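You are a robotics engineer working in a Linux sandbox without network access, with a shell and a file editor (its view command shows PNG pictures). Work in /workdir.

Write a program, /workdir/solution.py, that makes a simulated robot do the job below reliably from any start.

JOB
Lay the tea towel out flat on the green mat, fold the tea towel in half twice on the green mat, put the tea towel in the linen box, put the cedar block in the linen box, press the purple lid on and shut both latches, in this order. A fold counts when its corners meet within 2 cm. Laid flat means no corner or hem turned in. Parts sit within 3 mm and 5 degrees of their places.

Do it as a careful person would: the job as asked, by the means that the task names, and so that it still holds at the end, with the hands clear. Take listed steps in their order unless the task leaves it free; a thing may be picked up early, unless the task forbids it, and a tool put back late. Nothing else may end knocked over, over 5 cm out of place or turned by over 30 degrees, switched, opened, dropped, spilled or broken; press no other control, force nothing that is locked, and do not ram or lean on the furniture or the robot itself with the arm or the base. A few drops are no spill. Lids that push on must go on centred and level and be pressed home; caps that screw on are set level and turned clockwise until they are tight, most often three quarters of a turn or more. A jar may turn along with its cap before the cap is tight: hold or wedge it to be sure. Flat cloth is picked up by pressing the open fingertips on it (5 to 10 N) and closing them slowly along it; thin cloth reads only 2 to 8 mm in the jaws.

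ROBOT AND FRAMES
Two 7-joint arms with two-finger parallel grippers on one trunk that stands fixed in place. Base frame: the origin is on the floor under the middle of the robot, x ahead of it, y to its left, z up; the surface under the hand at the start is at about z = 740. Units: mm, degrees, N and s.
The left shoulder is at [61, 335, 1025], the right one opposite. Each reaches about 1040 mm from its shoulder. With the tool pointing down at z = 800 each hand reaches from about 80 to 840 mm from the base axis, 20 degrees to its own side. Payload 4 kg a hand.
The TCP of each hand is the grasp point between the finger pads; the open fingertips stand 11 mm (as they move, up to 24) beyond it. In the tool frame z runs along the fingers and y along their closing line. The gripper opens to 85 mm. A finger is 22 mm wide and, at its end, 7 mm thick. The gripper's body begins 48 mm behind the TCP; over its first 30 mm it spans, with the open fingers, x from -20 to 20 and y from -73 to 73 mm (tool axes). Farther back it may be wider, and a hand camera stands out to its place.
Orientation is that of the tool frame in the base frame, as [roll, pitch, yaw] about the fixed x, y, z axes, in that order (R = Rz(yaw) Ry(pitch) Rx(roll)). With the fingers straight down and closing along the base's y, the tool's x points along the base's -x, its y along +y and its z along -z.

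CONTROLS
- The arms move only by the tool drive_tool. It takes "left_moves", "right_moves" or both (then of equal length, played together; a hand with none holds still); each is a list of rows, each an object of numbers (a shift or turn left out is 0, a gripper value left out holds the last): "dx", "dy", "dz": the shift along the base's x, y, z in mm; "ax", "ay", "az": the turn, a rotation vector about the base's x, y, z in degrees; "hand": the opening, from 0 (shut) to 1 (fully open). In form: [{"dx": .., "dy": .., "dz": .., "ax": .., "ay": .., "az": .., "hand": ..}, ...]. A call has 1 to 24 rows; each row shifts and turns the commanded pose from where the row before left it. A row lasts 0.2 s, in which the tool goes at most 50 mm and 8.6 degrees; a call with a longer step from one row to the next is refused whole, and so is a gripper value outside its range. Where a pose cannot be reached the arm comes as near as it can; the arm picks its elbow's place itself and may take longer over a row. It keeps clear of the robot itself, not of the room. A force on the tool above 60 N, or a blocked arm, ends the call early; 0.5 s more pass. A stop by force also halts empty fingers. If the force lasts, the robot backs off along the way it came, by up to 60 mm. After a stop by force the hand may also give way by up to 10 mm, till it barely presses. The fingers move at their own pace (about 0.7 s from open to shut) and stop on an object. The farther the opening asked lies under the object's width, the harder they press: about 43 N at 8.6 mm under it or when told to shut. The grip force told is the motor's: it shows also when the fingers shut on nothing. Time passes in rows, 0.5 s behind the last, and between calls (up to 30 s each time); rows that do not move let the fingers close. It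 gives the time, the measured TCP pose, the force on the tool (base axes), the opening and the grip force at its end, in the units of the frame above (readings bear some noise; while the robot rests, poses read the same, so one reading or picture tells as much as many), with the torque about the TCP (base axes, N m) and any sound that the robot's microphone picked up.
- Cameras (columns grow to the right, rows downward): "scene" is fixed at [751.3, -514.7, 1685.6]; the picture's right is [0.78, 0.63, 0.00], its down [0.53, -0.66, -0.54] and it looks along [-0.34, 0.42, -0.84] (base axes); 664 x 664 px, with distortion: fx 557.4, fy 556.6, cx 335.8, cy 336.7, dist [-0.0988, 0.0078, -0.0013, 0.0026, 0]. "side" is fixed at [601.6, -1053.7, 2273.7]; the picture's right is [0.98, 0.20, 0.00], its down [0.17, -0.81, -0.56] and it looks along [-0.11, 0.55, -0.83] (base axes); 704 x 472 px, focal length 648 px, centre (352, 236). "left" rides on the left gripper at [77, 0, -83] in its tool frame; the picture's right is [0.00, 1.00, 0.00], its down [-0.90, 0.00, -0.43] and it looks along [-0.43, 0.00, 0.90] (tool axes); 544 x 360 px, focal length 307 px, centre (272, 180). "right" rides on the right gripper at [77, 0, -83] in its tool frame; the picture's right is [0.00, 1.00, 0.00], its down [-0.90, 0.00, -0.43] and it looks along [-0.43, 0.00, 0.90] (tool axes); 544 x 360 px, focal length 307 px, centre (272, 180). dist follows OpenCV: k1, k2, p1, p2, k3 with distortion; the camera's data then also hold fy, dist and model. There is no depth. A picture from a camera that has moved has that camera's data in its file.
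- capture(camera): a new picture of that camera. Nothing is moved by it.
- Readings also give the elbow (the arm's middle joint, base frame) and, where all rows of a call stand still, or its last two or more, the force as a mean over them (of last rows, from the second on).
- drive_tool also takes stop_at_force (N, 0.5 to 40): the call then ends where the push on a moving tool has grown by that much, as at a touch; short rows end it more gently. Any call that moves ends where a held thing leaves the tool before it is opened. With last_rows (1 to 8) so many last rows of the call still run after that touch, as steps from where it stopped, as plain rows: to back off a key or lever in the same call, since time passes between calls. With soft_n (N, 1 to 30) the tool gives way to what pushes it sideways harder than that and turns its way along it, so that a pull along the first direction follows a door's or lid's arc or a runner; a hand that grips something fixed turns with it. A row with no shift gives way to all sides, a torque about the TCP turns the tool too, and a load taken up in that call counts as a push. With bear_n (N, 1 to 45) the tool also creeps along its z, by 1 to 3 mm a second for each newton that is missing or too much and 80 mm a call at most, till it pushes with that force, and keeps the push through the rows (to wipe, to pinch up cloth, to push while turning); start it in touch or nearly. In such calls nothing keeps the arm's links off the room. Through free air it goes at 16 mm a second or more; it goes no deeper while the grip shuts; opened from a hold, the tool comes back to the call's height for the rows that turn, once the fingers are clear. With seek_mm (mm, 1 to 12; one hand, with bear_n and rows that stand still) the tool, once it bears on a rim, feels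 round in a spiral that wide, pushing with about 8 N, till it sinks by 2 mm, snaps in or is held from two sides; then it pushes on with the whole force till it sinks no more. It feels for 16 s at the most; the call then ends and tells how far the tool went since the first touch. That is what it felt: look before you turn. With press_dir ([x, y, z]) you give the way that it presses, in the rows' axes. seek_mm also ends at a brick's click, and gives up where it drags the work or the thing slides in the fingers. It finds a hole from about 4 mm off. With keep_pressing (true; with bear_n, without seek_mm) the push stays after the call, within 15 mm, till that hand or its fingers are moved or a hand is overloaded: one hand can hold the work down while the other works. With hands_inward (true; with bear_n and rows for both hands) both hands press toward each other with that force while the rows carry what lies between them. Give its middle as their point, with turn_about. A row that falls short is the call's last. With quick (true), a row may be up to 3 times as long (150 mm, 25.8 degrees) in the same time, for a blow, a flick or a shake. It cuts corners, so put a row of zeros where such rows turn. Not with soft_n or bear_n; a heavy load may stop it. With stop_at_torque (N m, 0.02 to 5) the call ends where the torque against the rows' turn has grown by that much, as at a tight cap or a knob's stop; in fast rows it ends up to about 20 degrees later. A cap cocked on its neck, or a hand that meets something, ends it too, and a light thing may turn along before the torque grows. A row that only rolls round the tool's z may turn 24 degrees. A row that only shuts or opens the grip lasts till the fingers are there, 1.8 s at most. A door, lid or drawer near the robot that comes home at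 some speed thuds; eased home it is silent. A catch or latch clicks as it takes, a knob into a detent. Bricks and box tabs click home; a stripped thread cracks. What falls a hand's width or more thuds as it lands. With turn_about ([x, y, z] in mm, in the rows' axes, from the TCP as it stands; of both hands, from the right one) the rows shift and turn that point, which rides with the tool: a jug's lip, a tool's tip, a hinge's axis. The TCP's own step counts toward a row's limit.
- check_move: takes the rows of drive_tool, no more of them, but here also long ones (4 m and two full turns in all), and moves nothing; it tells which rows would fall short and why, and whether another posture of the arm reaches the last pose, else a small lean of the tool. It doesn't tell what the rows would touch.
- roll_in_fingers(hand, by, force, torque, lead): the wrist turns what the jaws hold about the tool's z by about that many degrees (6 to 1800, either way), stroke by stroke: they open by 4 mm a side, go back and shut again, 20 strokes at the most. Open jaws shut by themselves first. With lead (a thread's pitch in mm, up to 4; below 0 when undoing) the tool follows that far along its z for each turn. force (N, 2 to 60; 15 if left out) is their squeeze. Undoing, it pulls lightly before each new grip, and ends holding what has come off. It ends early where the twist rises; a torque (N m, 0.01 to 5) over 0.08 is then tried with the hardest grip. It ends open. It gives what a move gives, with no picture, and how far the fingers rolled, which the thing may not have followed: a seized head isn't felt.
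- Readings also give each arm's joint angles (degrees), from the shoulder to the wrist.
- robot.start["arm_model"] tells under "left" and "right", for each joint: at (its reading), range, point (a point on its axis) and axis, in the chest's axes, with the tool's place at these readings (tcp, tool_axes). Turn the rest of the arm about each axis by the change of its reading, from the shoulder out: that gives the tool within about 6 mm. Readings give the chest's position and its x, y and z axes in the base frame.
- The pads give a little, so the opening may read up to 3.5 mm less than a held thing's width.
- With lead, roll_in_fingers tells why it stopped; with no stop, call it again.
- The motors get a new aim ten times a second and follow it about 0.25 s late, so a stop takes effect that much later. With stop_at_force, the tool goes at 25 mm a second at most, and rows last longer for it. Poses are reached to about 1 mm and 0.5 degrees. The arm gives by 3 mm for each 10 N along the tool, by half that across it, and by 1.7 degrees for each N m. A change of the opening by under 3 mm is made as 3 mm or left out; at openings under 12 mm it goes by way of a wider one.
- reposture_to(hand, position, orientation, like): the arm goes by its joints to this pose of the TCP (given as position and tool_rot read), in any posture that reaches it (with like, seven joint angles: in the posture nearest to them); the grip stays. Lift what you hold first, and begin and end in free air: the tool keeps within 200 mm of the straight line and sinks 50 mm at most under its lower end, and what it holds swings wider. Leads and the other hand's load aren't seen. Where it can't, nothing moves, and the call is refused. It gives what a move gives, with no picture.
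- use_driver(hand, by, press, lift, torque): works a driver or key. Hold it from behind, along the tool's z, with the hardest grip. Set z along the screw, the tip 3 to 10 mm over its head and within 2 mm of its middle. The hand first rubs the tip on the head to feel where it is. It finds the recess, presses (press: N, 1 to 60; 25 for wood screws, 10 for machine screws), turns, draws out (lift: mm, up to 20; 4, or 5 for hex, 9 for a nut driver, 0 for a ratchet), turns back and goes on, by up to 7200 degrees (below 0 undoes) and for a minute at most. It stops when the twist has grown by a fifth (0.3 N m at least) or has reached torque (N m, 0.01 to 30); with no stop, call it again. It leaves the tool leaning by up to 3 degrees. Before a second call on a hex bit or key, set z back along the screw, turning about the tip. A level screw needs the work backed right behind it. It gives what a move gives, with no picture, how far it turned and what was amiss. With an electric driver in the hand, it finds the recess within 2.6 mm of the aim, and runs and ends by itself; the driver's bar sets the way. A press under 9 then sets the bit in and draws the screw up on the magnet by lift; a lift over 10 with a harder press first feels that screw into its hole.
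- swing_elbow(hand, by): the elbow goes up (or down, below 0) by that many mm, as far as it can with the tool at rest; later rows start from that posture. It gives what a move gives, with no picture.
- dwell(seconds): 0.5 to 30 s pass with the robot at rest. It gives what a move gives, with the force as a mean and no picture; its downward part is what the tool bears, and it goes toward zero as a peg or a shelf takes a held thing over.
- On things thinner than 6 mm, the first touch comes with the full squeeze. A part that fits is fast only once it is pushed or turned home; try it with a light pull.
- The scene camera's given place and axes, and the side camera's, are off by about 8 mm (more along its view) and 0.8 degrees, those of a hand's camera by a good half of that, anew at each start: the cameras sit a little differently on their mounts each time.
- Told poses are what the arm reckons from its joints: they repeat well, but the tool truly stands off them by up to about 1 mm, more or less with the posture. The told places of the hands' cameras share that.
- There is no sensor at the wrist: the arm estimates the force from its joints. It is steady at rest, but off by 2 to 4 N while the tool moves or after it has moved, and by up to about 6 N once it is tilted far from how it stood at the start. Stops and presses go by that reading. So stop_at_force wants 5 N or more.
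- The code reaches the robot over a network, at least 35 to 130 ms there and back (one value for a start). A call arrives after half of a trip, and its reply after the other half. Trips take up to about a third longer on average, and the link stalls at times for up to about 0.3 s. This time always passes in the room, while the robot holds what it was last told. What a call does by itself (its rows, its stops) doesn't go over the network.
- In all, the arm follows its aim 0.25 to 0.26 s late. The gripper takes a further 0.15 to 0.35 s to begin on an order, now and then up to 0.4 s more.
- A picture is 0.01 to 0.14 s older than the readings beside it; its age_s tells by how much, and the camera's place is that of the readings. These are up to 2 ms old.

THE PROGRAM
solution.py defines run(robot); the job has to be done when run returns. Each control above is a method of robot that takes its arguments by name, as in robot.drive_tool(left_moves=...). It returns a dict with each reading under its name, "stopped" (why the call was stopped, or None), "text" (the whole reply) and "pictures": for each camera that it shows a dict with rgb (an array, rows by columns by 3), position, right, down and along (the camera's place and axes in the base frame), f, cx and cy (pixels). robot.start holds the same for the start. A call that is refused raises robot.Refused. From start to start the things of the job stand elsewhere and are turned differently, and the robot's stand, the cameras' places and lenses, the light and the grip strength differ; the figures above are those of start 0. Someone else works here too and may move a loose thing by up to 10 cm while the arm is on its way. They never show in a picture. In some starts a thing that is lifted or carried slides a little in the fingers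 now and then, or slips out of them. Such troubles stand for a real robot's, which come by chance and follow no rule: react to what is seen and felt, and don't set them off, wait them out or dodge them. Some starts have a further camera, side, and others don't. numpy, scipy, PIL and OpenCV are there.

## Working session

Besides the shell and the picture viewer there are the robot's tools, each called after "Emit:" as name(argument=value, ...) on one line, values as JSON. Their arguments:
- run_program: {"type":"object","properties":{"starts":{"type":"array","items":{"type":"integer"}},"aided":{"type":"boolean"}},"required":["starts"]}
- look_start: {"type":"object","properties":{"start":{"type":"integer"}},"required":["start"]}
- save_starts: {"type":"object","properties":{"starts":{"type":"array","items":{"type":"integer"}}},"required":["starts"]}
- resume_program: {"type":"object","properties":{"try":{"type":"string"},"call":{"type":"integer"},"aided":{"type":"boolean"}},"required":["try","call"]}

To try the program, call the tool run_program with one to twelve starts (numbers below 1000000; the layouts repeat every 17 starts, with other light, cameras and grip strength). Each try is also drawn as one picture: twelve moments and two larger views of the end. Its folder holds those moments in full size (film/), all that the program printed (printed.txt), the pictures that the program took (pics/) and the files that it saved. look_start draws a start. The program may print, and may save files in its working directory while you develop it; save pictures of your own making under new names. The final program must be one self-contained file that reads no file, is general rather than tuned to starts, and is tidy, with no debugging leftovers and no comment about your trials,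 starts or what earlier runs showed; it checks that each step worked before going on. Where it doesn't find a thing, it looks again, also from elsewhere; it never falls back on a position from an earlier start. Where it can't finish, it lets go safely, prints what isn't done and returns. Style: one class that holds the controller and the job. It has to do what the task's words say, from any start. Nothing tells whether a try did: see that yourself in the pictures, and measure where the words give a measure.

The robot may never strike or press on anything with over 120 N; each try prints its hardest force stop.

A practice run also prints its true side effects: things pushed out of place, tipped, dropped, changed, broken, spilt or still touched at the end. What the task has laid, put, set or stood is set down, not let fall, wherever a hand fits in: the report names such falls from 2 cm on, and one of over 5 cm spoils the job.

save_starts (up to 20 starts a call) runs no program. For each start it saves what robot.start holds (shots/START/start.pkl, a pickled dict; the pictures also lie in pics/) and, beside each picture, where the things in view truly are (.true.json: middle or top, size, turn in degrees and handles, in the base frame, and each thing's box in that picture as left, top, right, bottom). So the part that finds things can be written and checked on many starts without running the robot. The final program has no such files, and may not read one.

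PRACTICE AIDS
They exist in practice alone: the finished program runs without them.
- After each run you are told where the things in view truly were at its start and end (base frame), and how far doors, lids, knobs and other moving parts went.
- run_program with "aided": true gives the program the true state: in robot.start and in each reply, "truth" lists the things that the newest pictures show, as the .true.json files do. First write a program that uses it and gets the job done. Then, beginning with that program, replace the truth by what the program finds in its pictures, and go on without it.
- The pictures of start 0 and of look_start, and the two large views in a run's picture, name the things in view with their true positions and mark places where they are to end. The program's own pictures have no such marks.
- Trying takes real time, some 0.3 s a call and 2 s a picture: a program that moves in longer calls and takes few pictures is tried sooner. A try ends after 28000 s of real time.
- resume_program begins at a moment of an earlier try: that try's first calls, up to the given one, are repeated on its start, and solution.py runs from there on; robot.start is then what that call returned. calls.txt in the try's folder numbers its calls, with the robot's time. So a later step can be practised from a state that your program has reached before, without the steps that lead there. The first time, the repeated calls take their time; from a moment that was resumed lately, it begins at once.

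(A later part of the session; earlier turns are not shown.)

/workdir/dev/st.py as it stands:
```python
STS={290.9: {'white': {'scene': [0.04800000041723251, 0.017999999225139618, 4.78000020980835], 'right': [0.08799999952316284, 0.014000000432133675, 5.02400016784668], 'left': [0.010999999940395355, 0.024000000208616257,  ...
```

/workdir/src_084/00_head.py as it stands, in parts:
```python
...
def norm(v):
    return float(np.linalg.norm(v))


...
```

View /tmp/z.png

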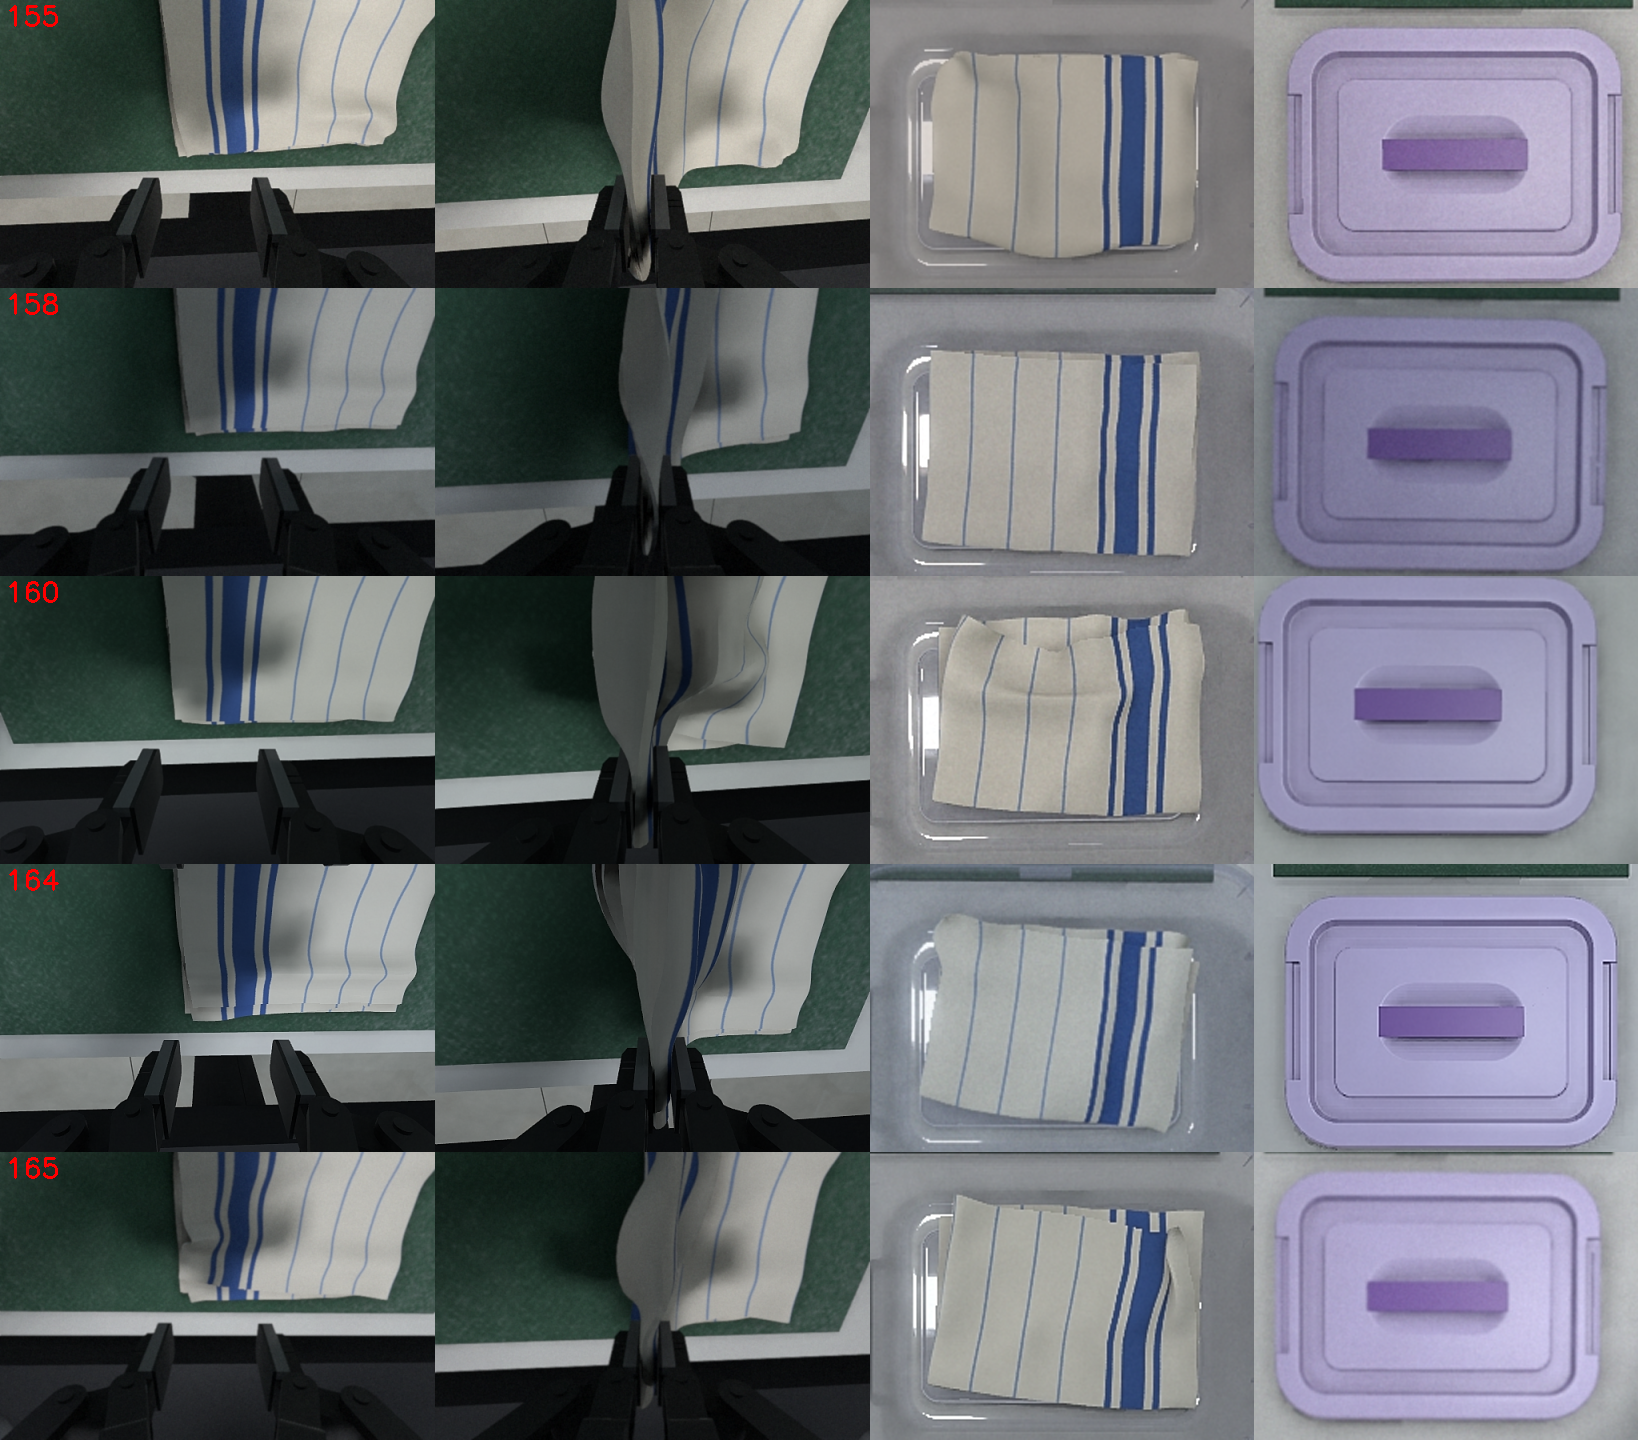

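```bash
cd /workdir && ls runs/084_start158 runs/084_start158/film; nproc; cat > /tmp/mont3.py <<'E'
import glob,re,json,sys,os
import numpy as np,cv2
def seq(d):
    fs=sorted(glob.glob(d+'/pics/*.png'),key=lambda f:int(os.path.basename(f).split('_')[0]))
    return [(int(os.path.basename(f).split('_')[0]),os.path.basename(f).split('_')[1][:-4],f) for f in fs]
out=[]
for s in range(155,167):
    d=f'runs/084_start{s}'
    q=seq(d)
    idx=[i for i in range(2,len(q)-3) if q[i-2][1]=='left' and q[i-1][1]=='right' and q[i-1][0]-q[i-2][0]==1 and q[i][1]==q[i+1][1]==q[i+2][1]=='right']
    i=idx[-1]
    k=next(k for k in range(i+3,len(q)) if q[k][1]=='right' and q[k][0]>q[i+2][0]+10)
    a=cv2.imread(q[k][2]); im=cv2.resize(a[30:195,160:380],(400,300),interpolation=cv2.INTER_CUBIC)
    cv2.putText(im,str(s),(5,25),0,0.9,(0,0,255),2); out.append(im)
cv2.imwrite('/tmp/z.png',np.vstack([np.hstack(out[k:k+4]) for k in range(0,12,4)]))
E
python3 /tmp/mont3.py; cat src/52_spread.py | sed -n 1,302p
```

```text
runs/084_start158:
calls.txt
film
film.png
pics
printed.txt
solution.py

runs/084_start158/film:
00_0s.png
01_45s.png
02_71s.png
03_121s.png
04_175s.png
05_219s.png
06_314s.png
07_394s.png
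08_542s.png
09_744s.png
10_826s.png
11_938s.png
2
    # ---------------------------------------------------------------- laying the towel out

    def spread_towel(self, towel):
        """Works on the towel till it is seen to lie flat on the mat, and returns its frame. Two opposite corners
        are limp and tend to stand up. The folds come out best with these at the far left and near right: `limp`
        adds up what speaks for that, and each turn of the towel reverses it."""
        turns, limp, tried = 0, 0.0, []
        while self.now['time_s'] < PATIENCE:
            frame = towel and self.towel_frame(towel)
            standing = [k for k in frame['cut'] if k not in tried] if frame and frame['share'] > 0.96 else []
            if not tried:
                limp += sum(min(frame['corners'][k]['gap'] - 4, 8) * (1 if k % 2 else -1) for k in standing)
            square = frame and frame['share'] > 0.95 and not frame['cut'] and (limp > -1 or turns > 4)
            smooth = square and frame['share'] > 0.99 and frame['dent'] < 8 and frame['lack'] < (13 if 'pull' in tried else 9)
            placed = smooth and self.over_mat(frame['places'], 1).all()
            self.say('limp', limp, turns, tried)
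            if (placed and self.lies_down('right', frame['corners'][2], 7.5 if limp > 1 or turns > 3 else 3.5)
                    and self.lies_down('left', frame['corners'][1], 9)):
                self.say('STEP FLAT')
                return frame
            if towel is None or towel['area'] < 12000:
                self.fetch_towel()
                turns, limp, tried = 0, -2.0 * (self.unfurlings == 1), []
            elif self.tired(): pass
            elif standing:
                self.iron_corner(frame['corners'][standing[0]])
                tried.append(standing[0])
            elif square and not placed and frame['dent'] < 15 and frame['lack'] < 20 and tried.count('pull') < 2:
                self.pull_edge(frame)
                tried.append('pull')
            elif frame and (turns == 0 or turns < 6 and norm(frame['places'][0] - frame['places'][3]) > TOWEL_SIZE[0] - 22):
                self.turn_over(frame)
                turns, limp, tried = turns + 1, -limp, []
            elif self.is_stacked(towel) and 'shake' not in tried:
                self.shake_out(towel)
                tried.append('shake')
            else:
                self.unfurl_from(towel['corners'] + towel['tips'])
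                turns, limp, tried = 0, 0.0, []
            towel = self.look_at_mat()
        raise Unfinished('the tea towel is not laid flat')

    def look_at_mat(self):
        self.go({'left': self.view_pose('left', self.on_mat(-34, 0), 500, 180)}, opening=85)
        return self.see_towel(self.shoot('left'), self.mat[:2], (230, 290))

    def fetch_towel(self):
        """Finds the towel where it lies off the mat, and starts on it."""
        heap = self.find('tea towel', self.spot_towel, 400, 180)
        box = self.places.get('box')
        if box is not None and norm(heap - box[:2]) < 150:
            place = box[:2] + np.clip(heap - box[:2], (-50, -30), (50, 30))
            self.unfurl_from([dict(place=place + [0, 24], inward=toward(-90))])
            return
        corners = self.see_corners(self.last_picture, heap, (190, 210), TABLE_Z + 2)
        if not corners:
            corners = self.see_corners(self.look_at('left', heap + [0, 90], 280, 150), heap, (190, 210), TABLE_Z + 2)
        corners.sort(key=lambda corner: -corner['score'] - corner['place'][1] / 500)
        self.say('heap', heap, [(np.round(c['place']).tolist(), round(float(c['score']), 2)) for c in corners])
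        self.unfurl_from(corners + [dict(place=heap + toward(way) * 55, inward=-toward(way)) for way in (180, 135)])

    def is_stacked(self, towel):
        """Whether the towel lies in a small pile of layers."""
        return towel['area'] < 0.33 * np.prod(TOWEL_SIZE) and not towel['hidden'].any()

    def shake_out(self, towel):
        """Lifts a pile by its top layer, so that the towel falls open, and draws it out over the mat."""
        pose = self.plan_pinch('left', towel['middle'], self.mat[2])
        self.say('SHAKE', towel['middle'])
        if pose is None:
            return
        self.send({'right': self.rest_pose('right')})
        self.hover({'left': pose})
        if self.pinch({'left': pose}):
            self.move({'left': self.above('left', self.pose('left'), 140)}, step=25)
            self.carry({'left': pose[3]}, (0, 0), [(20, 100, 420), (20, 180, 420), (20, 170, 350), (20, -160, 30)])
        self.put_down()

    def plan_start(self, end):
        """The hand for a corner or a tip by which the towel is first lifted, and its plan; None if neither can take it."""
        first = 'left' if self.mat_coordinates(end['place'])[1] > -90 else 'right'
        for hand in (first, other(first)):
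            along = self.mat[2] - SIDE[hand] * 90
            plan = self.plan_corner(hand, end, along) if 'long' in end else self.plan_tip(hand, end, along + 35)
            if plan:
                return hand, *plan
        return None

    def unfurl_from(self, ends):
        """Takes the towel by the first of these corners and tips that a hand can reach, and unfurls it. A corner has
        to show again from close by; else those that do show from there come first."""
        for _ in range(10):
            if not ends:
                return
            end, *ends = ends
            plan = self.plan_start(end)
            if plan and 'long' in end:
                self.send({other(plan[0]): self.rest_pose(other(plan[0]))})
                self.hover({plan[0]: plan[1]})
                found = self.corners_below(plan[0], end['place'], 190)
                corner = self.same_corner(end, found, 130) or (end if 'close' in end else None)
                self.say('corner', end['place'], heading(end['long']), corner and corner['place'])
                if corner is None:
                    ends = [dict(new, close=True) for new in found if new['score'] > 0.3] + ends
                end, plan = corner, corner and self.plan_start(corner)
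            if plan:
                hand, pose, yaw = plan
                twist = np.sign(wrap(heading(end['short']) - heading(end['long']))) if 'long' in end else 1
                self.send({other(hand): self.rest_pose(other(hand))})
                self.hover({hand: pose})
                if not (self.pinch_firmly({hand: pose}, {hand: unit(pose[:2] - end['place'])}) and self.unfurl(hand, yaw, twist)):
                    self.put_down()
                return

    def unfurl(self, hand, yaw, twist):
        """With one corner in the hand, the other hand takes the opposite corner from the end of the towel's train.
        Laid down by that diagonal, the towel shows the corner at the end of the long edge, and is laid flat by that
        edge. `twist` is 1 where the corner's short edge runs to the left of its long one, else -1."""
        self.unfurlings += 1
        side, helper = SIDE[hand], other(hand)
        along, trail = self.mat[2] - side * 90, side * twist
        yaws = {hand: yaw - 35 * twist}
        self.move({hand: self.above(hand, self.pose(hand), 140)}, step=25)
        train = [(60, -side * 60, 420), (20, -side * 150, 500), (20, -side * 115, 470), (20, side * 280, 190)]
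        if not (self.holds_cloth(hand) and self.carry(yaws, (0, 0), train)):
            return False
        self.trace('train')

        towel = self.look_beside(helper, self.on_mat(30, -side * 20))
        if towel is None:
            return False
        cloth = towel['xy'][towel['cloth']]
        end = cloth[np.argmax(cloth @ toward(along))]
        near, far = (cloth[np.linalg.norm(cloth - end, axis=1) < reach].mean(0) for reach in (35, 70))
        inward = unit(far - end)
        plan = self.plan_tip(helper, dict(place=near - inward * 22, inward=inward), along + 180)
        if plan is None or norm(near - self.pose(hand)[:2]) < 200:
            return False
        self.hover({helper: plan[0]})
        if not self.pinch_firmly({helper: plan[0]}, {helper: inward}):
            return False
        yaws[helper] = plan[1]
        if not self.carry(yaws, (0, min(self.span(), 380)), [(20, 70 * side, 230), (trail * -150, 20, 290)]):
            return False
        line = (0, self.draw_taut(440) - 6)
        course = [(trail * x, 20, z) for x, z in ((-170, 270), (-145, 225), (-40, 145), (70, 65), (135, 25))]
        if not self.carry(yaws, line, course):
            return False
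        self.release([helper], PINCH_WIDTH)

        expected = self.on_mat(trail * -10, 20 - side * (280 - line[1] / 2))
        towel = self.look_beside(helper, expected)
        if towel is None:
            return False
        ends = [end for end in [corner for corner in towel['corners'] if corner['long'] @ toward(along) < -0.4] + towel['tips']
                if 280 < norm(end['place'] - self.pose(hand)[:2]) < 400 and norm(end['place'] - expected[:2]) < 130]
        self.say('ends', expected, [(np.round(e['place']).tolist(), 'long' in e) for e in ends])
        plan = self.plan_end(helper, ends[0], along + 180, trail) if ends else None
        if plan is None:
            return False
        self.hover({helper: plan[0]})
        if 'long' in ends[0]:
            plan = self.plan_corner(helper, self.corner_again(helper, ends[0], 40), along + 180) or plan
        if not self.pinch_firmly({helper: plan[0]}, {helper: unit(plan[0][:2] - ends[0]['place'])}):
            return False
        self.move({hand: self.above(hand, self.pose(hand), 70) for hand in SIDE}, step=25)
        return self.lay_out({hand: yaw, helper: plan[1]}, 290, 350, 263)

    def look_beside(self, hand, place):
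        """Looks at the mat round a place while the other hand goes on holding the towel."""
        self.send({hand: self.view_pose(hand, np.r_[place[:2], MAT_Z], 320, SIDE[hand] * 180)}, opening={hand: 85})
        return self.see_towel(self.shoot(hand), place[:2], (170, 230))

    def plan_end(self, hand, end, goal, trail):
        """Plans the pinch of a corner or a tip at the end of a long edge, which is to run along the heading `goal`."""
        if 'long' in end:
            return self.plan_corner(hand, end, goal)
        return self.plan_tip(hand, end, goal + 45 * trail * SIDE[hand])

    def lay_out(self, yaws, slack, taut, drop):
        """Hangs the towel by its long edge, `drop` long, over the mat's near side, draws that edge taut and drags
        the towel down toward the far side. Tells whether the hands held it to the end."""
        if not self.carry(yaws, (0, min(self.span() - 8, slack)), [(x, 0, drop + 55) for x in (-90, -150)]):
            return False
        line = (0, self.draw_taut(taut) - 3)
        if not (self.carry(yaws, line, [(-195, 0, drop + 37), (-172, 0, drop + 3), (drop - 171, 0, 44)])
                and self.carry(yaws, line, [(drop - 149, 0, 24), (drop - 140, 0, 8)], step=12)):
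            return False
        self.unroll_hem(toward(self.mat[2]), 282 - drop if drop < 250 else 20)
        return True

    def turn_over(self, frame):
        """Takes a towel that lies about open by its near edge and lays it out the other side up."""
        ends = dict(left=frame['corners'][0], right=frame['corners'][3])
        self.say('TURN', -1, [(np.round(e['place']).tolist(), round(float(e['score']), 2)) for e in ends.values()])
        yaws = {hand: side * 90 + self.mat[2] for hand, side in SIDE.items()}
        self.hover({hand: self.plan_sweep(hand, end['place'] + end['long'] * 12, end['short'], 1, (yaws[hand], 0, 0))[0][0]
                    for hand, end in ends.items()})
        ends = {hand: self.corner_again(hand, end, 15) for hand, end in ends.items()}
        edges = {hand: end['place'] + end['long'] * 12 for hand, end in ends.items()}
        self.say('KIND', 3)
        inward = {hand: end['short'] for hand, end in ends.items()}
        if not (self.gather_edge(edges, inward, 1) and self.lay_out(yaws, 355, 380, 235)):
            self.put_down()

    def towel_frame(self, towel):
        """For a towel that lies about open on the mat: its corners (near left, far left, far right, near right),
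        with a score of 0 for those that don't lie bare, and how far the outline is drawn in between them."""
        outline = towel['outline'][~towel['hidden']]
        _, angle, size = self.rectangle(outline)
        axes = turn2(wrap(angle - 90, 180)).T
        if towel['area'] < 0.7 * np.prod(TOWEL_SIZE) or np.abs(size - TOWEL_SIZE).max() > 70:
            return None
        corners = []
        for signs in np.array([[-1, 1], [1, 1], [1, -1], [-1, -1]]):
            short, long = -signs[:, None] * axes
            tip, place = self.square_corner(outline, long, short)
            corner = dict(place=place, long=long, short=short, score=0)
            corners.append(next((bare for bare in towel['corners']
                                 if norm(bare['place'] - tip) < 9 and bare['long'] @ long > 0.7), corner))
        places = np.array([corner['place'] for corner in corners])
        dent = max(cv2.pointPolygonTest(places.astype(np.float32), tuple(map(float, point)), True) for point in outline[::4])
        lack = np.max(np.tile(TOWEL_SIZE[::-1], 2) - np.linalg.norm(places - np.roll(places, -1, 0), axis=1))
        share = towel['area'] / np.prod(TOWEL_SIZE)
        corners = [dict(corner, gap=np.linalg.norm(outline - corner['place'], axis=1).min()) for corner in corners]
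        cut = [k for k, corner in enumerate(corners) if corner['gap'] > 4.6]
        self.say('frame', np.round(places).tolist(), 'dent', dent, 'lack', lack, 'bare', np.array([c['score'] for c in corners]) * 10, 'share', share * 100, 'gaps', np.array([c['gap'] for c in corners]))
        return dict(corners=corners, places=places, towel=towel, share=share, dent=dent, lack=lack, cut=cut)

    @staticmethod
    def square_corner(outline, long, short):
        """The tip of an outline from which its edges run these two ways, and the place where those edges meet."""
        tip = outline[np.argmin(outline @ (long + short))]
        near = outline[np.linalg.norm(outline - tip, axis=1) < 26]
        return tip, (near @ short).min() * short + (near @ long).min() * long

    def lies_down(self, hand, corner, limit):
        """Whether a far corner does not stand up. Seen aslant from outside, a standing corner is missing from the
        outline by more than the limit."""
        outside = np.r_[corner['place'] - corner['short'] * 25, MAT_Z + 90]
        self.send({hand: self.aim(hand, outside, heading(corner['short']))}, opening=85)
        close = self.see_towel(self.shoot(hand), corner['place'] + 30 * (corner['long'] + corner['short']), (65, 65))
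        if close is None:
            return False
        place = self.square_corner(close['outline'], corner['long'], corner['short'])[1]
        self.say('STAND short', hand, np.linalg.norm(close['outline'] - place, axis=1).min(), place - corner['place'], limit)
        return np.linalg.norm(close['outline'] - place, axis=1).min() < limit

    def iron_corner(self, corner):
        """Strokes a corner that stands up or lies turned over on top outward with the shut fingertips, and presses it down."""
        out = -unit(corner['long'] + corner['short'])
        hand = 'left' if self.mat_coordinates(corner['place'])[1] > 0 else 'right'
        yaw = SIDE[hand] * 180 + wrap(heading(out) + 90, 180)
        reach = 2 * min(corner['gap'], 30) + 20
        way = [self.holding(hand, np.r_[corner['place'] - out * inset, MAT_Z + z], yaw)
               for inset, z in ((reach, 50), (reach, 5), (7, 5))]
        self.say('IRON', hand, corner['place'], corner['gap'])
        self.go({hand: self.above(hand, way[0], 60)}, opening={hand: 0})
        self.move({hand: way[:2]}, step=20)
        self.move({hand: way[2]}, step=8)
        self.press([hand], 6, 3)
        self.lift([hand], 60, step=30)

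    def pull_edge(self, frame):
        """Draws wrinkles out: the shut fingertips press on the long edge that lags more behind its place,
        each where its half of that edge lags most, and slide it there."""
        places, out = self.mat_coordinates(frame['places']), TOWEL_SIZE[1] / 2 + 10
        ends = dict(left=places[:2, 1].min(), right=places[2:, 1].max())

        def edge_at(y, way):
            return self.mat_coordinates(self.cloth_ends(frame['towel'], self.on_mat(0, y)[:2], self.mat[2])[int(way > 0)])

        plans = []
        for way in (1, -1):
            spots = {}
            for hand, side in SIDE.items():
                edge = [(edge_at(ends[hand] - side * inset, way), bonus)
                        for inset, bonus in ((15, 0), (45, 2), (80, 4), (110, 1))]
                spots[hand] = min(edge, key=lambda spot: way * spot[0][0] - spot[1])[0]
            plans.append((sum(out - way * x for x, _ in spots.values()), way, spots))
        _, way, spots = max(plans, key=lambda plan: plan[0])
        middle = places[:, 1].mean()
        spare = np.clip(TOWEL_SIZE[0] - np.ptp(places[[1, 2] if way > 0 else [0, 3], 1]), 0, 30)
        poses = {hand: self.holding(hand, self.on_mat(x - way * 9, y, 2), SIDE[hand] * 270) for hand, (x, y) in spots.items()}
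        aside = np.clip(middle, -10, 10) - middle
        shifts = {hand: turn2(self.mat[2]) @ [way * max(1, out - way * x), aside + SIDE[hand] * spare / 2]
                  for hand, (x, y) in spots.items()}
        self.say('PULL', way, *spots.values(), *shifts.values())
        self.slide(poses, shifts)

    def slide(self, poses, shifts):
        """Presses the shut fingertips on the cloth, and moves them on by the shifts."""
        self.send({hand: self.above(hand, pose, 60) for hand, pose in poses.items()}, opening=0)
        self.move({hand: [shifted(pose, dz=10), pose] for hand, pose in poses.items()}, step=25)
        self.press(poses, 7, 5)
        self.trace('pressed')
        count = math.ceil(max(map(norm, shifts.values())) / 8)
        self.drive({hand: [{'dx': float(dx) / count, 'dy': float(dy) / count}] * count + [{}]
                    for hand, (dx, dy) in shifts.items()}, bear_n=7, press_dir=[0, 0, -1])
        self.trace('pulled')
        self.lift(poses, 60, step=30)
```

View /tmp/z.png

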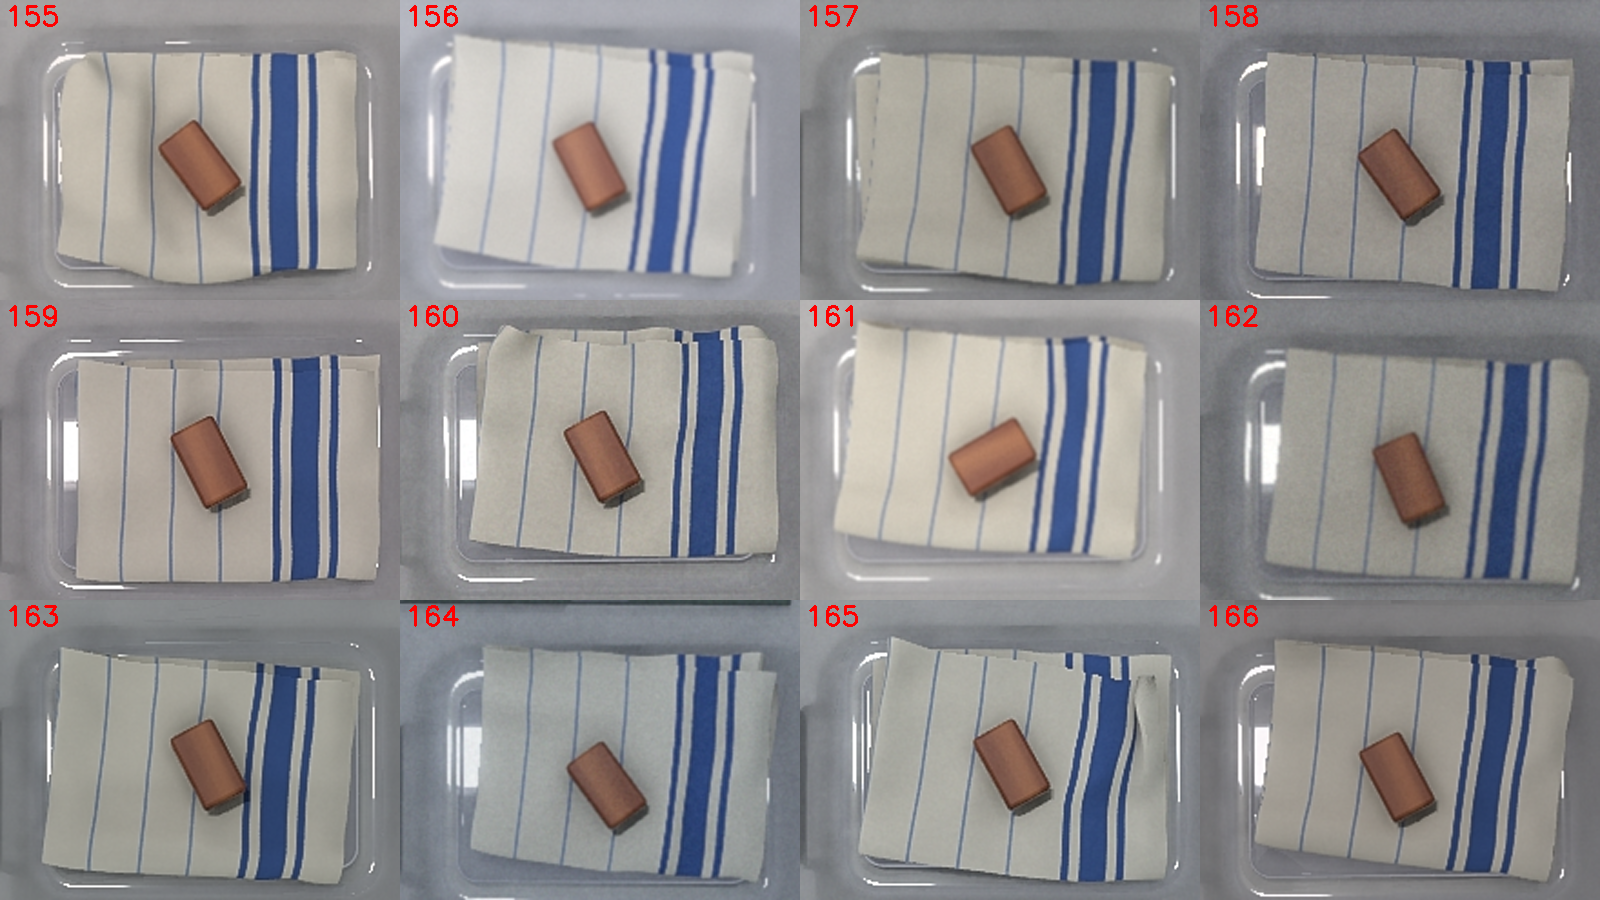

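```bash
cd /workdir; ls runs | tail -60 | tr '\n' ' '; cat mk.sh; ls dev; grep -n "def res" -A25 dev/*.py | head -60; for d in runs/083_start*; do echo "== $d"; grep -E "RES|OVER|CHECK|STEP (F|IN)" $d/printed.txt | tail -12 | cut -c1-220; done
```

```text
071_start116 071_start117 071_start118 072_start119 072_start120 072_start121 072_start122 072_start123 072_start124 072_start125 072_start126 072_start127 072_start128 072_start129 072_start130 073_start120 074_start120 075_start120 076_start120 077_start131 077_start132 077_start133 077_start134 077_start135 077_start136 077_start137 077_start138 077_start139 077_start140 077_start141 077_start142 078_start134 079_start134 080_start134 081_start134 082_start134 083_start143 083_start144 083_start145 083_start146 083_start147 083_start148 083_start149 083_start150 083_start151 083_start152 083_start153 083_start154 084_start155 084_start156 084_start157 084_start158 084_start159 084_start160 084_start161 084_start162 084_start163 084_start164 084_start165 084_start166 #!/bin/sh
cd /workdir; cat src/[0-8]*.py dev/devjob.py dev/st.py dev/$1.py > solution.py; python3 -m py_compile solution.py; date
base.py
caps.py
col.py
devjob.py
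e1.py
e10.py
e11.py
e12.py
e13.py
e14.py
e15.py
e16.py
e17.py
e18.py
e19.py
e2.py
e20.py
e21.py
e22.py
e23.py
e24.py
e25.py
e26.py
e27.py
e28.py
e29.py
e3.py
e30.py
e31.py
e33.py
e34.py
e35.py
e36.py
e4.py
e40.py
e41.py
e42.py
e43.py
e44.py
e45.py
e46.py
e47.py
e47_.py
e48.py
e48_.py
e49.py
e49_.py
e5.py
e50.py
e50_.py
e51.py
e51_.py
e54.py
e56.py
e57.py
e58.py
e59.py
e60.py
e61.py
e62.py
e63.py
e64.py
e7.py
e70.py
e71.py
e73.py
e77.py
e78.py
e8.py
e9.py
lg.sh
lib10.py
lib11.py
lib8.py
lib9.py
mkst.py
mock.py
off.py
old_50_towel.txt
sh.py
st.py
st2.txt
strip.py
sum.sh
t1.py
t2.py
t_act.py
t_band.py
t_box.py
t_c2.py
t_c3.py
t_caps.py
t_chk.py
t_corner.py
t_cov.py
t_dang.py
t_dang2.py
t_f.py
t_f1.py
t_f2.py
t_f3.py
t_fr.py
t_g2.py
t_h2.py
t_heap.py
t_iron.py
t_lid.py
t_ll.py
t_mat.py
t_oh.py
t_par.py
t_pull.py
t_see.py
t_st.py
t_things.py
t_turn.py
t_unf.py
t_z.py
tv.py
dev/devjob.py:10:    def restore(s, st):
dev/devjob.py-11-        s.white = {k: np.array(v) for k, v in st['white'].items()}; s.mount_error = {k: np.array(v) for k, v in st['mount_error'].items()}
dev/devjob.py-12-        s.mat = np.array(st['mat']); s.mat_size = np.array(st['mat_size'])
dev/devjob.py:13:    def resume(s):
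dev/devjob.py-14-        st = STS[min(STS, key=lambda t: abs(t - s.now['time_s']))]; s.restore(st); s.say('resumed', st['name']); return st['name']
dev/devjob.py-15-    def say(s, *a):
dev/devjob.py-16-        f = lambda x: np.round(x, 1).tolist() if isinstance(x, (np.ndarray, float)) else x
dev/devjob.py-17-        print(f"[{s.now['time_s']:.0f}s {time.time()-s.t0:.0f}r]", *map(f, a), file=s.logf)
dev/devjob.py-18-    def trace(s, tag, hands=('left', 'right')):
dev/devjob.py-19-        L = s.now
dev/devjob.py-20-        s.say(tag, *[f"{h[0].upper()} {np.round(s.pose(h)).astype(int).tolist()} z={L[h+'_position'][2]} F={L[h+'_ft_force']} w={L[h+'_gripper_width']} g={L[h+'_gripper_force']:.0f} j={[int(v) for v in L[h+'_joint angles']]}".replace(', ', ',') for h in hands], (L['stopped'] or '')[8:40])
dev/devjob.py-21-    def drive(s, rows, **o):
dev/devjob.py-22-        ok = super().drive(rows, **o)
dev/devjob.py-23-        t = s.now['text'].split('time_s')[0].strip()
dev/devjob.py-24-        if (t or not ok) and 'as much as was asked' not in (s.now['stopped'] or ''): s.say('NOTE', (t or s.now['stopped'])[:260].replace('\n', ' | '))
dev/devjob.py-25-        for k in s.now:
dev/devjob.py-26-            if 'sound' in k or 'heard' in k or 'micro' in k: s.say('SOUND', k, s.now[k])
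dev/devjob.py-27-        return ok
dev/devjob.py-28-    def move(s, ways, *a, **o):
dev/devjob.py-29-        ok = super().move(ways, *a, **o)
dev/devjob.py-30-        if not ok and not s.now['stopped']:
dev/devjob.py-31-            for h, w in ways.items():
dev/devjob.py-32-                e = s.pose(h) - np.atleast_2d(w)[-1]
dev/devjob.py-33-                if norm(e[:3]) > 10 or norm(e[3:]) > 5: s.say('SHORT', h, np.atleast_2d(w)[-1], 'err', e, [int(v) for v in s.now[h + '_joint angles']], s.pose(h))
dev/devjob.py-34-            s.say('TEXT', [l[:200] for l in s.now['text'].split(chr(10)) if not l.startswith(('left_', 'right_', 'time_s', 'chest', 'truth'))][:3])
dev/devjob.py-35-        return ok
dev/devjob.py-36-    def shoot(s, cam, tag=''):
dev/devjob.py-37-        rep = s.robot.capture(camera=cam); p = rep['pictures'][cam]
dev/devjob.py-38-        for t in rep.get('truth') or []: s.truth[t['name'] + ('_top' if 'top' in t else '')] = t
--
dev/devjob.py:51:    def res(s, k):
dev/devjob.py-52-        if 'tea towel' not in s.truth: return
dev/devjob.py-53-        c = np.array(s.truth['tea towel']['own_corners']); d = np.linalg.norm(c[:, None] - c, axis=2)
dev/devjob.py-54-        s.say(f'RES{k}', np.r_[d[0, 1], d[3, 2]] if k == 1 else np.r_[d[0, 1], d[3, 2], d[0, 3], d[1, 2], d.max()])
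dev/devjob.py-55-    def tired(s):
dev/devjob.py-56-        if s.now['time_s'] > s.limit: raise TimeoutError
dev/devjob.py-57-    def peek(s, tag, cam='scene'): s.shoot(cam, tag)
dev/devjob.py-58-import sys
== runs/083_start143
== runs/083_start144
== runs/083_start145
== runs/083_start146
== runs/083_start147
== runs/083_start148
== runs/083_start149
== runs/083_start150
== runs/083_start151
== runs/083_start152
== runs/083_start153
== runs/083_start154
```

```bash
cd /workdir && ls runs/083_start144 | head -20; sed -n 38,70p dev/devjob.py; cat dev/t_z.py; cat dev/e78.py dev/e77.py; head -c 600 dev/st.py; cat dev/mkst.py; f=$(ls runs/083_start144/*.txt runs/083_start144/*/*.txt 2>/dev/null); echo $f
```

```text
c001.pkl
c002.pkl
c003.pkl
c004.pkl
c005.pkl
c006.pkl
c007.pkl
c008.pkl
c009.pkl
c010.pkl
c011.pkl
c012.pkl
c013.pkl
c014.pkl
c015.pkl
c016.pkl
c017.pkl
c018.pkl
c019.pkl
c020.pkl
        for t in rep.get('truth') or []: s.truth[t['name'] + ('_top' if 'top' in t else '')] = t
        s.n += 1
        tag = tag or sys._getframe(1).f_code.co_name
        t = [t for t in rep.get('truth') or [] if t['name'] == 'tea towel']
        s.say('cap', s.n, cam, tag, *([str(np.array(t[0]['own_corners'], int).tolist()).replace(' ', ''), t[0]['lies_open'], t[0]['top_z']] if t and tag != 'calibrate' else []))
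        q = s.develop(cam, p)
        if cam in SIDE: s.last_picture = q
        pickle.dump(dict(p, truth=rep.get('truth'), tag=tag, cam=cam, last={k: v for k, v in s.now.items() if k not in ('pictures', 'text', 'truth')},
                         white=s.white, mount_error=s.mount_error, mat=s.mat, mat_size=s.mat_size, box=getattr(s, 'box', None)), open(f'c{s.n:03d}.pkl', 'wb'))
        return q
    def tl(s, cam='scene', tag='x'):
        s.shoot(cam, tag); T = s.truth
        if T: s.say(tag, 'lid', T['linen box lid']['centre'], T['linen box lid']['yaw'], T['linen box lid']['tilt'], 'box', T['linen box']['centre'], T['linen box']['yaw'], 'latches', T['linen box right latch']['now'], T['linen box left latch']['now'])
    def res(s, k):
        if 'tea towel' not in s.truth: return
        c = np.array(s.truth['tea towel']['own_corners']); d = np.linalg.norm(c[:, None] - c, axis=2)
        s.say(f'RES{k}', np.r_[d[0, 1], d[3, 2]] if k == 1 else np.r_[d[0, 1], d[3, 2], d[0, 3], d[1, 2], d.max()])
    def tired(s):
        if s.now['time_s'] > s.limit: raise TimeoutError
    def peek(s, tag, cam='scene'): s.shoot(cam, tag)
import sys
import sys,re; sys.path.insert(0,'/workdir/dev')
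from off import *
# zoom: t_z.py RUN size ncols start:caps
run=sys.argv[1]; size=int(sys.argv[2]); n=int(sys.argv[3]); ims=[]
for a in sys.argv[4:]:
  s,caps=a.split(':'); s=int(s); r=glob.glob(f'runs/{run}_start{s}')[0]; j=job(s)
  for i in map(int,caps.split(',')):
    c=pickle.load(open(f'{r}/c{i:03d}.pkl','rb')); p=dev(j,c); T=tr(c,'tea towel'); H=size*3//4
    if c['tag']=='look_at_mat':
        mid=np.array(T['centre'][:2]); half=105 if T['lies_open']<.4 else 160
        xy=j.grid(mid,(half,half*4/3),half*2/H); im=draw(j,p,None,748,None,xy).copy()
        for k,q in enumerate(T['own_corners'] if T else []):
            u=((np.array(q[:2])-xy[0,0])/(half*2/H))[::-1].astype(int); cv2.circle(im,tuple(map(int,u)),2,(255,0,0),-1); cv2.putText(im,str(k),(int(u[0])+3,int(u[1])),0,.35,(255,255,0),1)
    elif c['cam'] in ('scene','side'):
        u,v=project(c,[np.add(T['centre'],[0,0,10])])[0].astype(int); b=np.pad(c['rgb'],((200,200),(200,200),(0,0))); im=b[v+200-54:v+200+54,u+200-72:u+200+72]
    else: im=c['rgb'][:,32:512]
    im=cv2.resize(im,(size,H),interpolation=cv2.INTER_AREA if im.shape[1]>size else cv2.INTER_CUBIC)
    im=np.clip(im*(220/max(1,np.percentile(im,92))),0,255).astype(np.uint8); cv2.putText(im,f"{s}:{i} {c['tag']}",(3,14),0,.45,(255,255,0),1); ims.append(im)
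ims+=[ims[0]*0]*(-len(ims)%n)
save('v/a.png',sheet(ims,n))
def run(robot):
    s = Dev(robot); s.resume()
    try:
        s.places['box'] = box = s.mat + [35, -348, 0]
        SWEEPS[4] = WIDTH
        def take_side(*a):
            edges = dict(left=np.array([279.3, 64.5]), right=np.array([380.4, 60.3])); angle = 89.5
            if s.gather_edge(edges, dict.fromkeys(SIDE, -toward(angle)), 4): return np.r_[np.mean(list(edges.values()), 0), angle]
        s.take_side = take_side
        shut = s.shut
        def shut2(h): shut(h); s.peek('swept')
        s.shut = shut2
        old = s.layer_left
        def layer_left(hand, *a):
            if hand == 'left':
                old(hand, *a)
                if min(c[2] for c in s.truth['tea towel']['own_corners']) < STOP: raise TimeoutError
        s.layer_left = layer_left
        s.say('IN', s.lift_into_box(None, 0, box))
        s.shoot('scene'); s.res(3)
    except Exception:
        import traceback; s.say(traceback.format_exc()[-100:])
WIDTH = (67.0, 4.0); STOP = 775
def run(robot):
    s = Dev(robot); s.limit = 370
    try:
        s.get_ready(); s.pack_towel()
    except Exception:
        import traceback; s.say(traceback.format_exc()[-300:])
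STS={290.9: {'white': {'scene': [0.04800000041723251, 0.017999999225139618, 4.78000020980835], 'right': [0.08799999952316284, 0.014000000432133675, 5.02400016784668], 'left': [0.010999999940395355, 0.024000000208616257, 5.078000068664551], 'side': [0.09799999743700027, 0.01899999938905239, 4.679999828338623]}, 'mount_error': {'left': [2.552, 4.518, -4.932, 0.508, 0.036, -0.416], 'right': [-1.545, 2.854, -6.33, 0.037, 0.112, -0.356]}, 'mat': [389.769, -20.305, 0.196], 'mat_size': [317.954, 449.722], 'name': '077_start134:41'}, 364.9: {'white': {'scene': [-0.05000000074505806, 0.0370000004768371import sys; sys.path.insert(0,'/workdir/dev')
from off import *
# usage: mkst.py 040_start30:17 ...  -> dev/st.py (calibration by time) and the call numbers
out={}
for a in sys.argv[1:]:
    r,n=a.split(':'); c=pickle.load(open(f'runs/{r}/c{int(n):03d}.pkl','rb'))
    calls=[l for l in open(f'runs/{r}/calls.txt') if 'capture' in l]
    f=lambda v:np.round(v,3).tolist()
    out[float(c['last']['time_s'])]=dict(white={k:f(v) for k,v in c['white'].items()},mount_error={k:f(v) for k,v in c['mount_error'].items()},mat=f(c['mat']),mat_size=f(c['mat_size']),name=a)
    print(a,c['last']['time_s'],calls[int(n)-1][:60].strip())
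open('dev/st.py','w').write('STS='+repr(out)+'\n')
runs/083_start144/calls.txt runs/083_start144/log.txt runs/083_start144/printed.txt
```

```bash
cd /workdir && cat > /tmp/offs.py <<'E'
import glob,re,numpy as np,json
for d in sorted(glob.glob('runs/083_start*')+glob.glob('runs/077_start*')+glob.glob('runs/072_start*')):
    L=open(d+'/log.txt').read().split('\n'); last=None; out=[]
    for i,l in enumerate(L):
        m=re.search(r'cap (\d+) (\w+) (\w+) (\[\[.*\]\])',l)
        if m: last=np.array(json.loads(m[4])); n=int(m[1]); tag=m[3]
        if 'RES1' in l: f1=last
        if 'RES2' in l or 'RES3' in l:
            k=2 if 'RES2' in l else 3
            far=np.argsort(-f1[:,0])[:2]; near=np.argsort(-f1[:,0])[2:]
            # order bottom->top
            near=near[np.argsort(f1[near,2])]; far=far[np.argsort(-f1[far,2])]
            c=last[np.r_[near,far]].astype(float); c-=[*c[0,:2],0]
            if k==2: uv=np.c_[-c[:,0],c[:,1]]
            else: uv=np.c_[c[:,1],c[:,0]]
            D=np.linalg.norm(c[:,None]-c,axis=2).max()
            out.append(f"R{k} c{n} over={uv[1:,0].astype(int).tolist()} out={uv[1:,1].astype(int).tolist()} z={(c[:,2]-740).astype(int).tolist()} D={D:.0f}".replace(', ',','))
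    print(d[5:], ' | '.join(out[-2:]))
E
python3 /tmp/offs.py
```

```text
072_start119 R2 c32 over=[-2,2,-2] out=[1,0,0] z=[4,5,18,23] D=19 | R3 c40 over=[2,7,1] out=[-1,9,10] z=[4,6,5,10] D=12
072_start120 R2 c33 over=[14,8,-17] out=[2,-20,-5] z=[4,4,24,12] D=33 | R2 c83 over=[1,5,4] out=[4,-2,-1] z=[4,6,6,22] D=18
072_start121 R2 c58 over=[4,19,35] out=[4,-3,-15] z=[4,5,12,15] D=40 | R2 c93 over=[0,6,7] out=[3,-1,-6] z=[4,11,20,19] D=18
072_start122 R2 c89 over=[10,10,-65] out=[4,1,10] z=[4,7,10,12] D=76
072_start123 R2 c31 over=[5,9,9] out=[0,-5,-5] z=[4,6,16,19] D=18
072_start124 R2 c43 over=[-2,10,10] out=[3,2,4] z=[4,5,6,11] D=13 | R3 c51 over=[0,6,-2] out=[-1,10,10] z=[4,6,5,11] D=13
072_start125 R2 c34 over=[2,2,6] out=[1,-1,-5] z=[4,5,12,16] D=14 | R2 c86 over=[-6,39,29] out=[2,-7,-4] z=[5,6,1,30] D=46
072_start126 R2 c32 over=[5,17,8] out=[-1,-4,3] z=[4,5,14,10] D=20 | R3 c40 over=[5,9,6] out=[-1,-12,4] z=[4,5,14,5] D=19
072_start127 R2 c45 over=[-1,-114,-61] out=[1,-39,-4] z=[5,6,22,9] D=122 | R2 c82 over=[11,41,6] out=[1,-17,-14] z=[6,4,4,23] D=44
072_start128 R2 c66 over=[-5,10,14] out=[-7,-9,-13] z=[5,4,11,12] D=21 | R3 c74 over=[-5,7,5] out=[-12,-5,-10] z=[4,4,11,17] D=17
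072_start129 R2 c67 over=[4,8,-1] out=[0,0,1] z=[4,5,8,21] D=17 | R3 c75 over=[7,10,2] out=[-1,2,6] z=[4,5,5,8] D=10
072_start130 R2 c42 over=[0,-1,4] out=[6,9,2] z=[4,5,12,14] D=12 | R2 c85 over=[-2,7,11] out=[3,2,3] z=[5,6,9,11] D=14
077_start131 R2 c35 over=[2,6,2] out=[0,4,-2] z=[4,5,10,11] D=9
077_start132 R2 c35 over=[4,0,-25] out=[-1,0,-2] z=[4,7,13,14] D=30 | R3 c43 over=[8,-1,-6] out=[-4,7,-3] z=[4,5,11,24] D=24
077_start133 R2 c48 over=[-1,-1,-6] out=[3,3,5] z=[5,7,15,13] D=11
077_start134 R2 c38 over=[1,5,-3] out=[-1,2,0] z=[4,5,6,11] D=10
077_start135 R2 c34 over=[5,4,6] out=[-1,-2,0] z=[4,5,10,12] D=10 | R3 c42 over=[5,1,-2] out=[-4,3,4] z=[4,5,16,16] D=15
077_start136 R2 c51 over=[-17,-4,-4] out=[-15,7,5] z=[4,5,9,14] D=26
077_start137 R2 c35 over=[2,-4,2] out=[0,0,0] z=[5,6,25,19] D=20 | R3 c43 over=[-1,-18,-2] out=[0,14,15] z=[4,6,15,9] D=25
077_start138 R2 c35 over=[-1,2,7] out=[2,1,7] z=[4,5,11,10] D=12
077_start139 R2 c35 over=[3,5,-1] out=[2,0,-3] z=[4,7,9,10] D=7 | R3 c43 over=[10,6,2] out=[9,12,20] z=[4,6,4,10] D=21
077_start140 R2 c44 over=[6,8,4] out=[2,7,3] z=[4,5,11,12] D=13
077_start141 R2 c45 over=[-3,-1,-16] out=[4,0,3] z=[4,5,12,13] D=19 | R3 c53 over=[6,6,-4] out=[1,2,3] z=[4,5,7,8] D=11
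077_start142 R2 c35 over=[2,-2,0] out=[1,6,-2] z=[4,8,10,11] D=9
083_start143 R2 c31 over=[5,8,-6] out=[0,-9,-11] z=[4,5,11,12] D=17 | R3 c40 over=[6,10,-4] out=[0,2,-1] z=[4,6,8,21] D=19
083_start144 R2 c32 over=[3,4,-3] out=[-2,1,-5] z=[4,5,16,14] D=13 | R3 c41 over=[2,6,-1] out=[-3,-6,5] z=[4,6,7,17] D=16
083_start145 R2 c32 over=[2,3,-1] out=[2,-1,-7] z=[4,7,16,14] D=12 | R3 c41 over=[9,11,5] out=[5,4,4] z=[4,4,7,8] D=12
083_start146 R2 c42 over=[3,5,-6] out=[-1,-8,-2] z=[4,5,7,14] D=14 | R3 c51 over=[1,4,-8] out=[10,13,15] z=[4,4,5,7] D=17
083_start147 R2 c33 over=[-3,6,-2] out=[1,-2,-4] z=[4,5,9,14] D=11 | R3 c42 over=[4,7,2] out=[2,0,0] z=[4,5,11,14] D=10
083_start148 R2 c33 over=[1,-5,4] out=[2,-7,1] z=[4,6,10,15] D=13 | R3 c42 over=[8,8,6] out=[-6,-10,-4] z=[4,6,15,5] D=17
083_start149 R2 c44 over=[-2,0,-7] out=[4,-3,-5] z=[5,6,19,13] D=15 | R3 c53 over=[6,8,-3] out=[4,5,5] z=[4,4,8,11] D=11
083_start150 R2 c40 over=[-1,5,-2] out=[4,0,-9] z=[4,5,14,14] D=16 | R3 c49 over=[-5,-1,-6] out=[12,11,5] z=[4,4,5,9] D=13
083_start151 R2 c57 over=[3,7,-6] out=[1,-7,-5] z=[6,8,13,16] D=13 | R3 c66 over=[8,7,-4] out=[-3,-4,-7] z=[4,4,6,16] D=17
083_start152 R2 c32 over=[3,4,-6] out=[3,-6,-5] z=[4,5,18,15] D=16
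083_start153 R2 c32 over=[0,-8,6] out=[-1,-1,-11] z=[4,6,9,19] D=20
083_start154 R2 c33 over=[1,9,-6] out=[1,-7,-6] z=[4,5,15,9] D=16 | R3 c42 over=[5,13,-1] out=[-2,-1,9] z=[4,5,12,7] D=18
```

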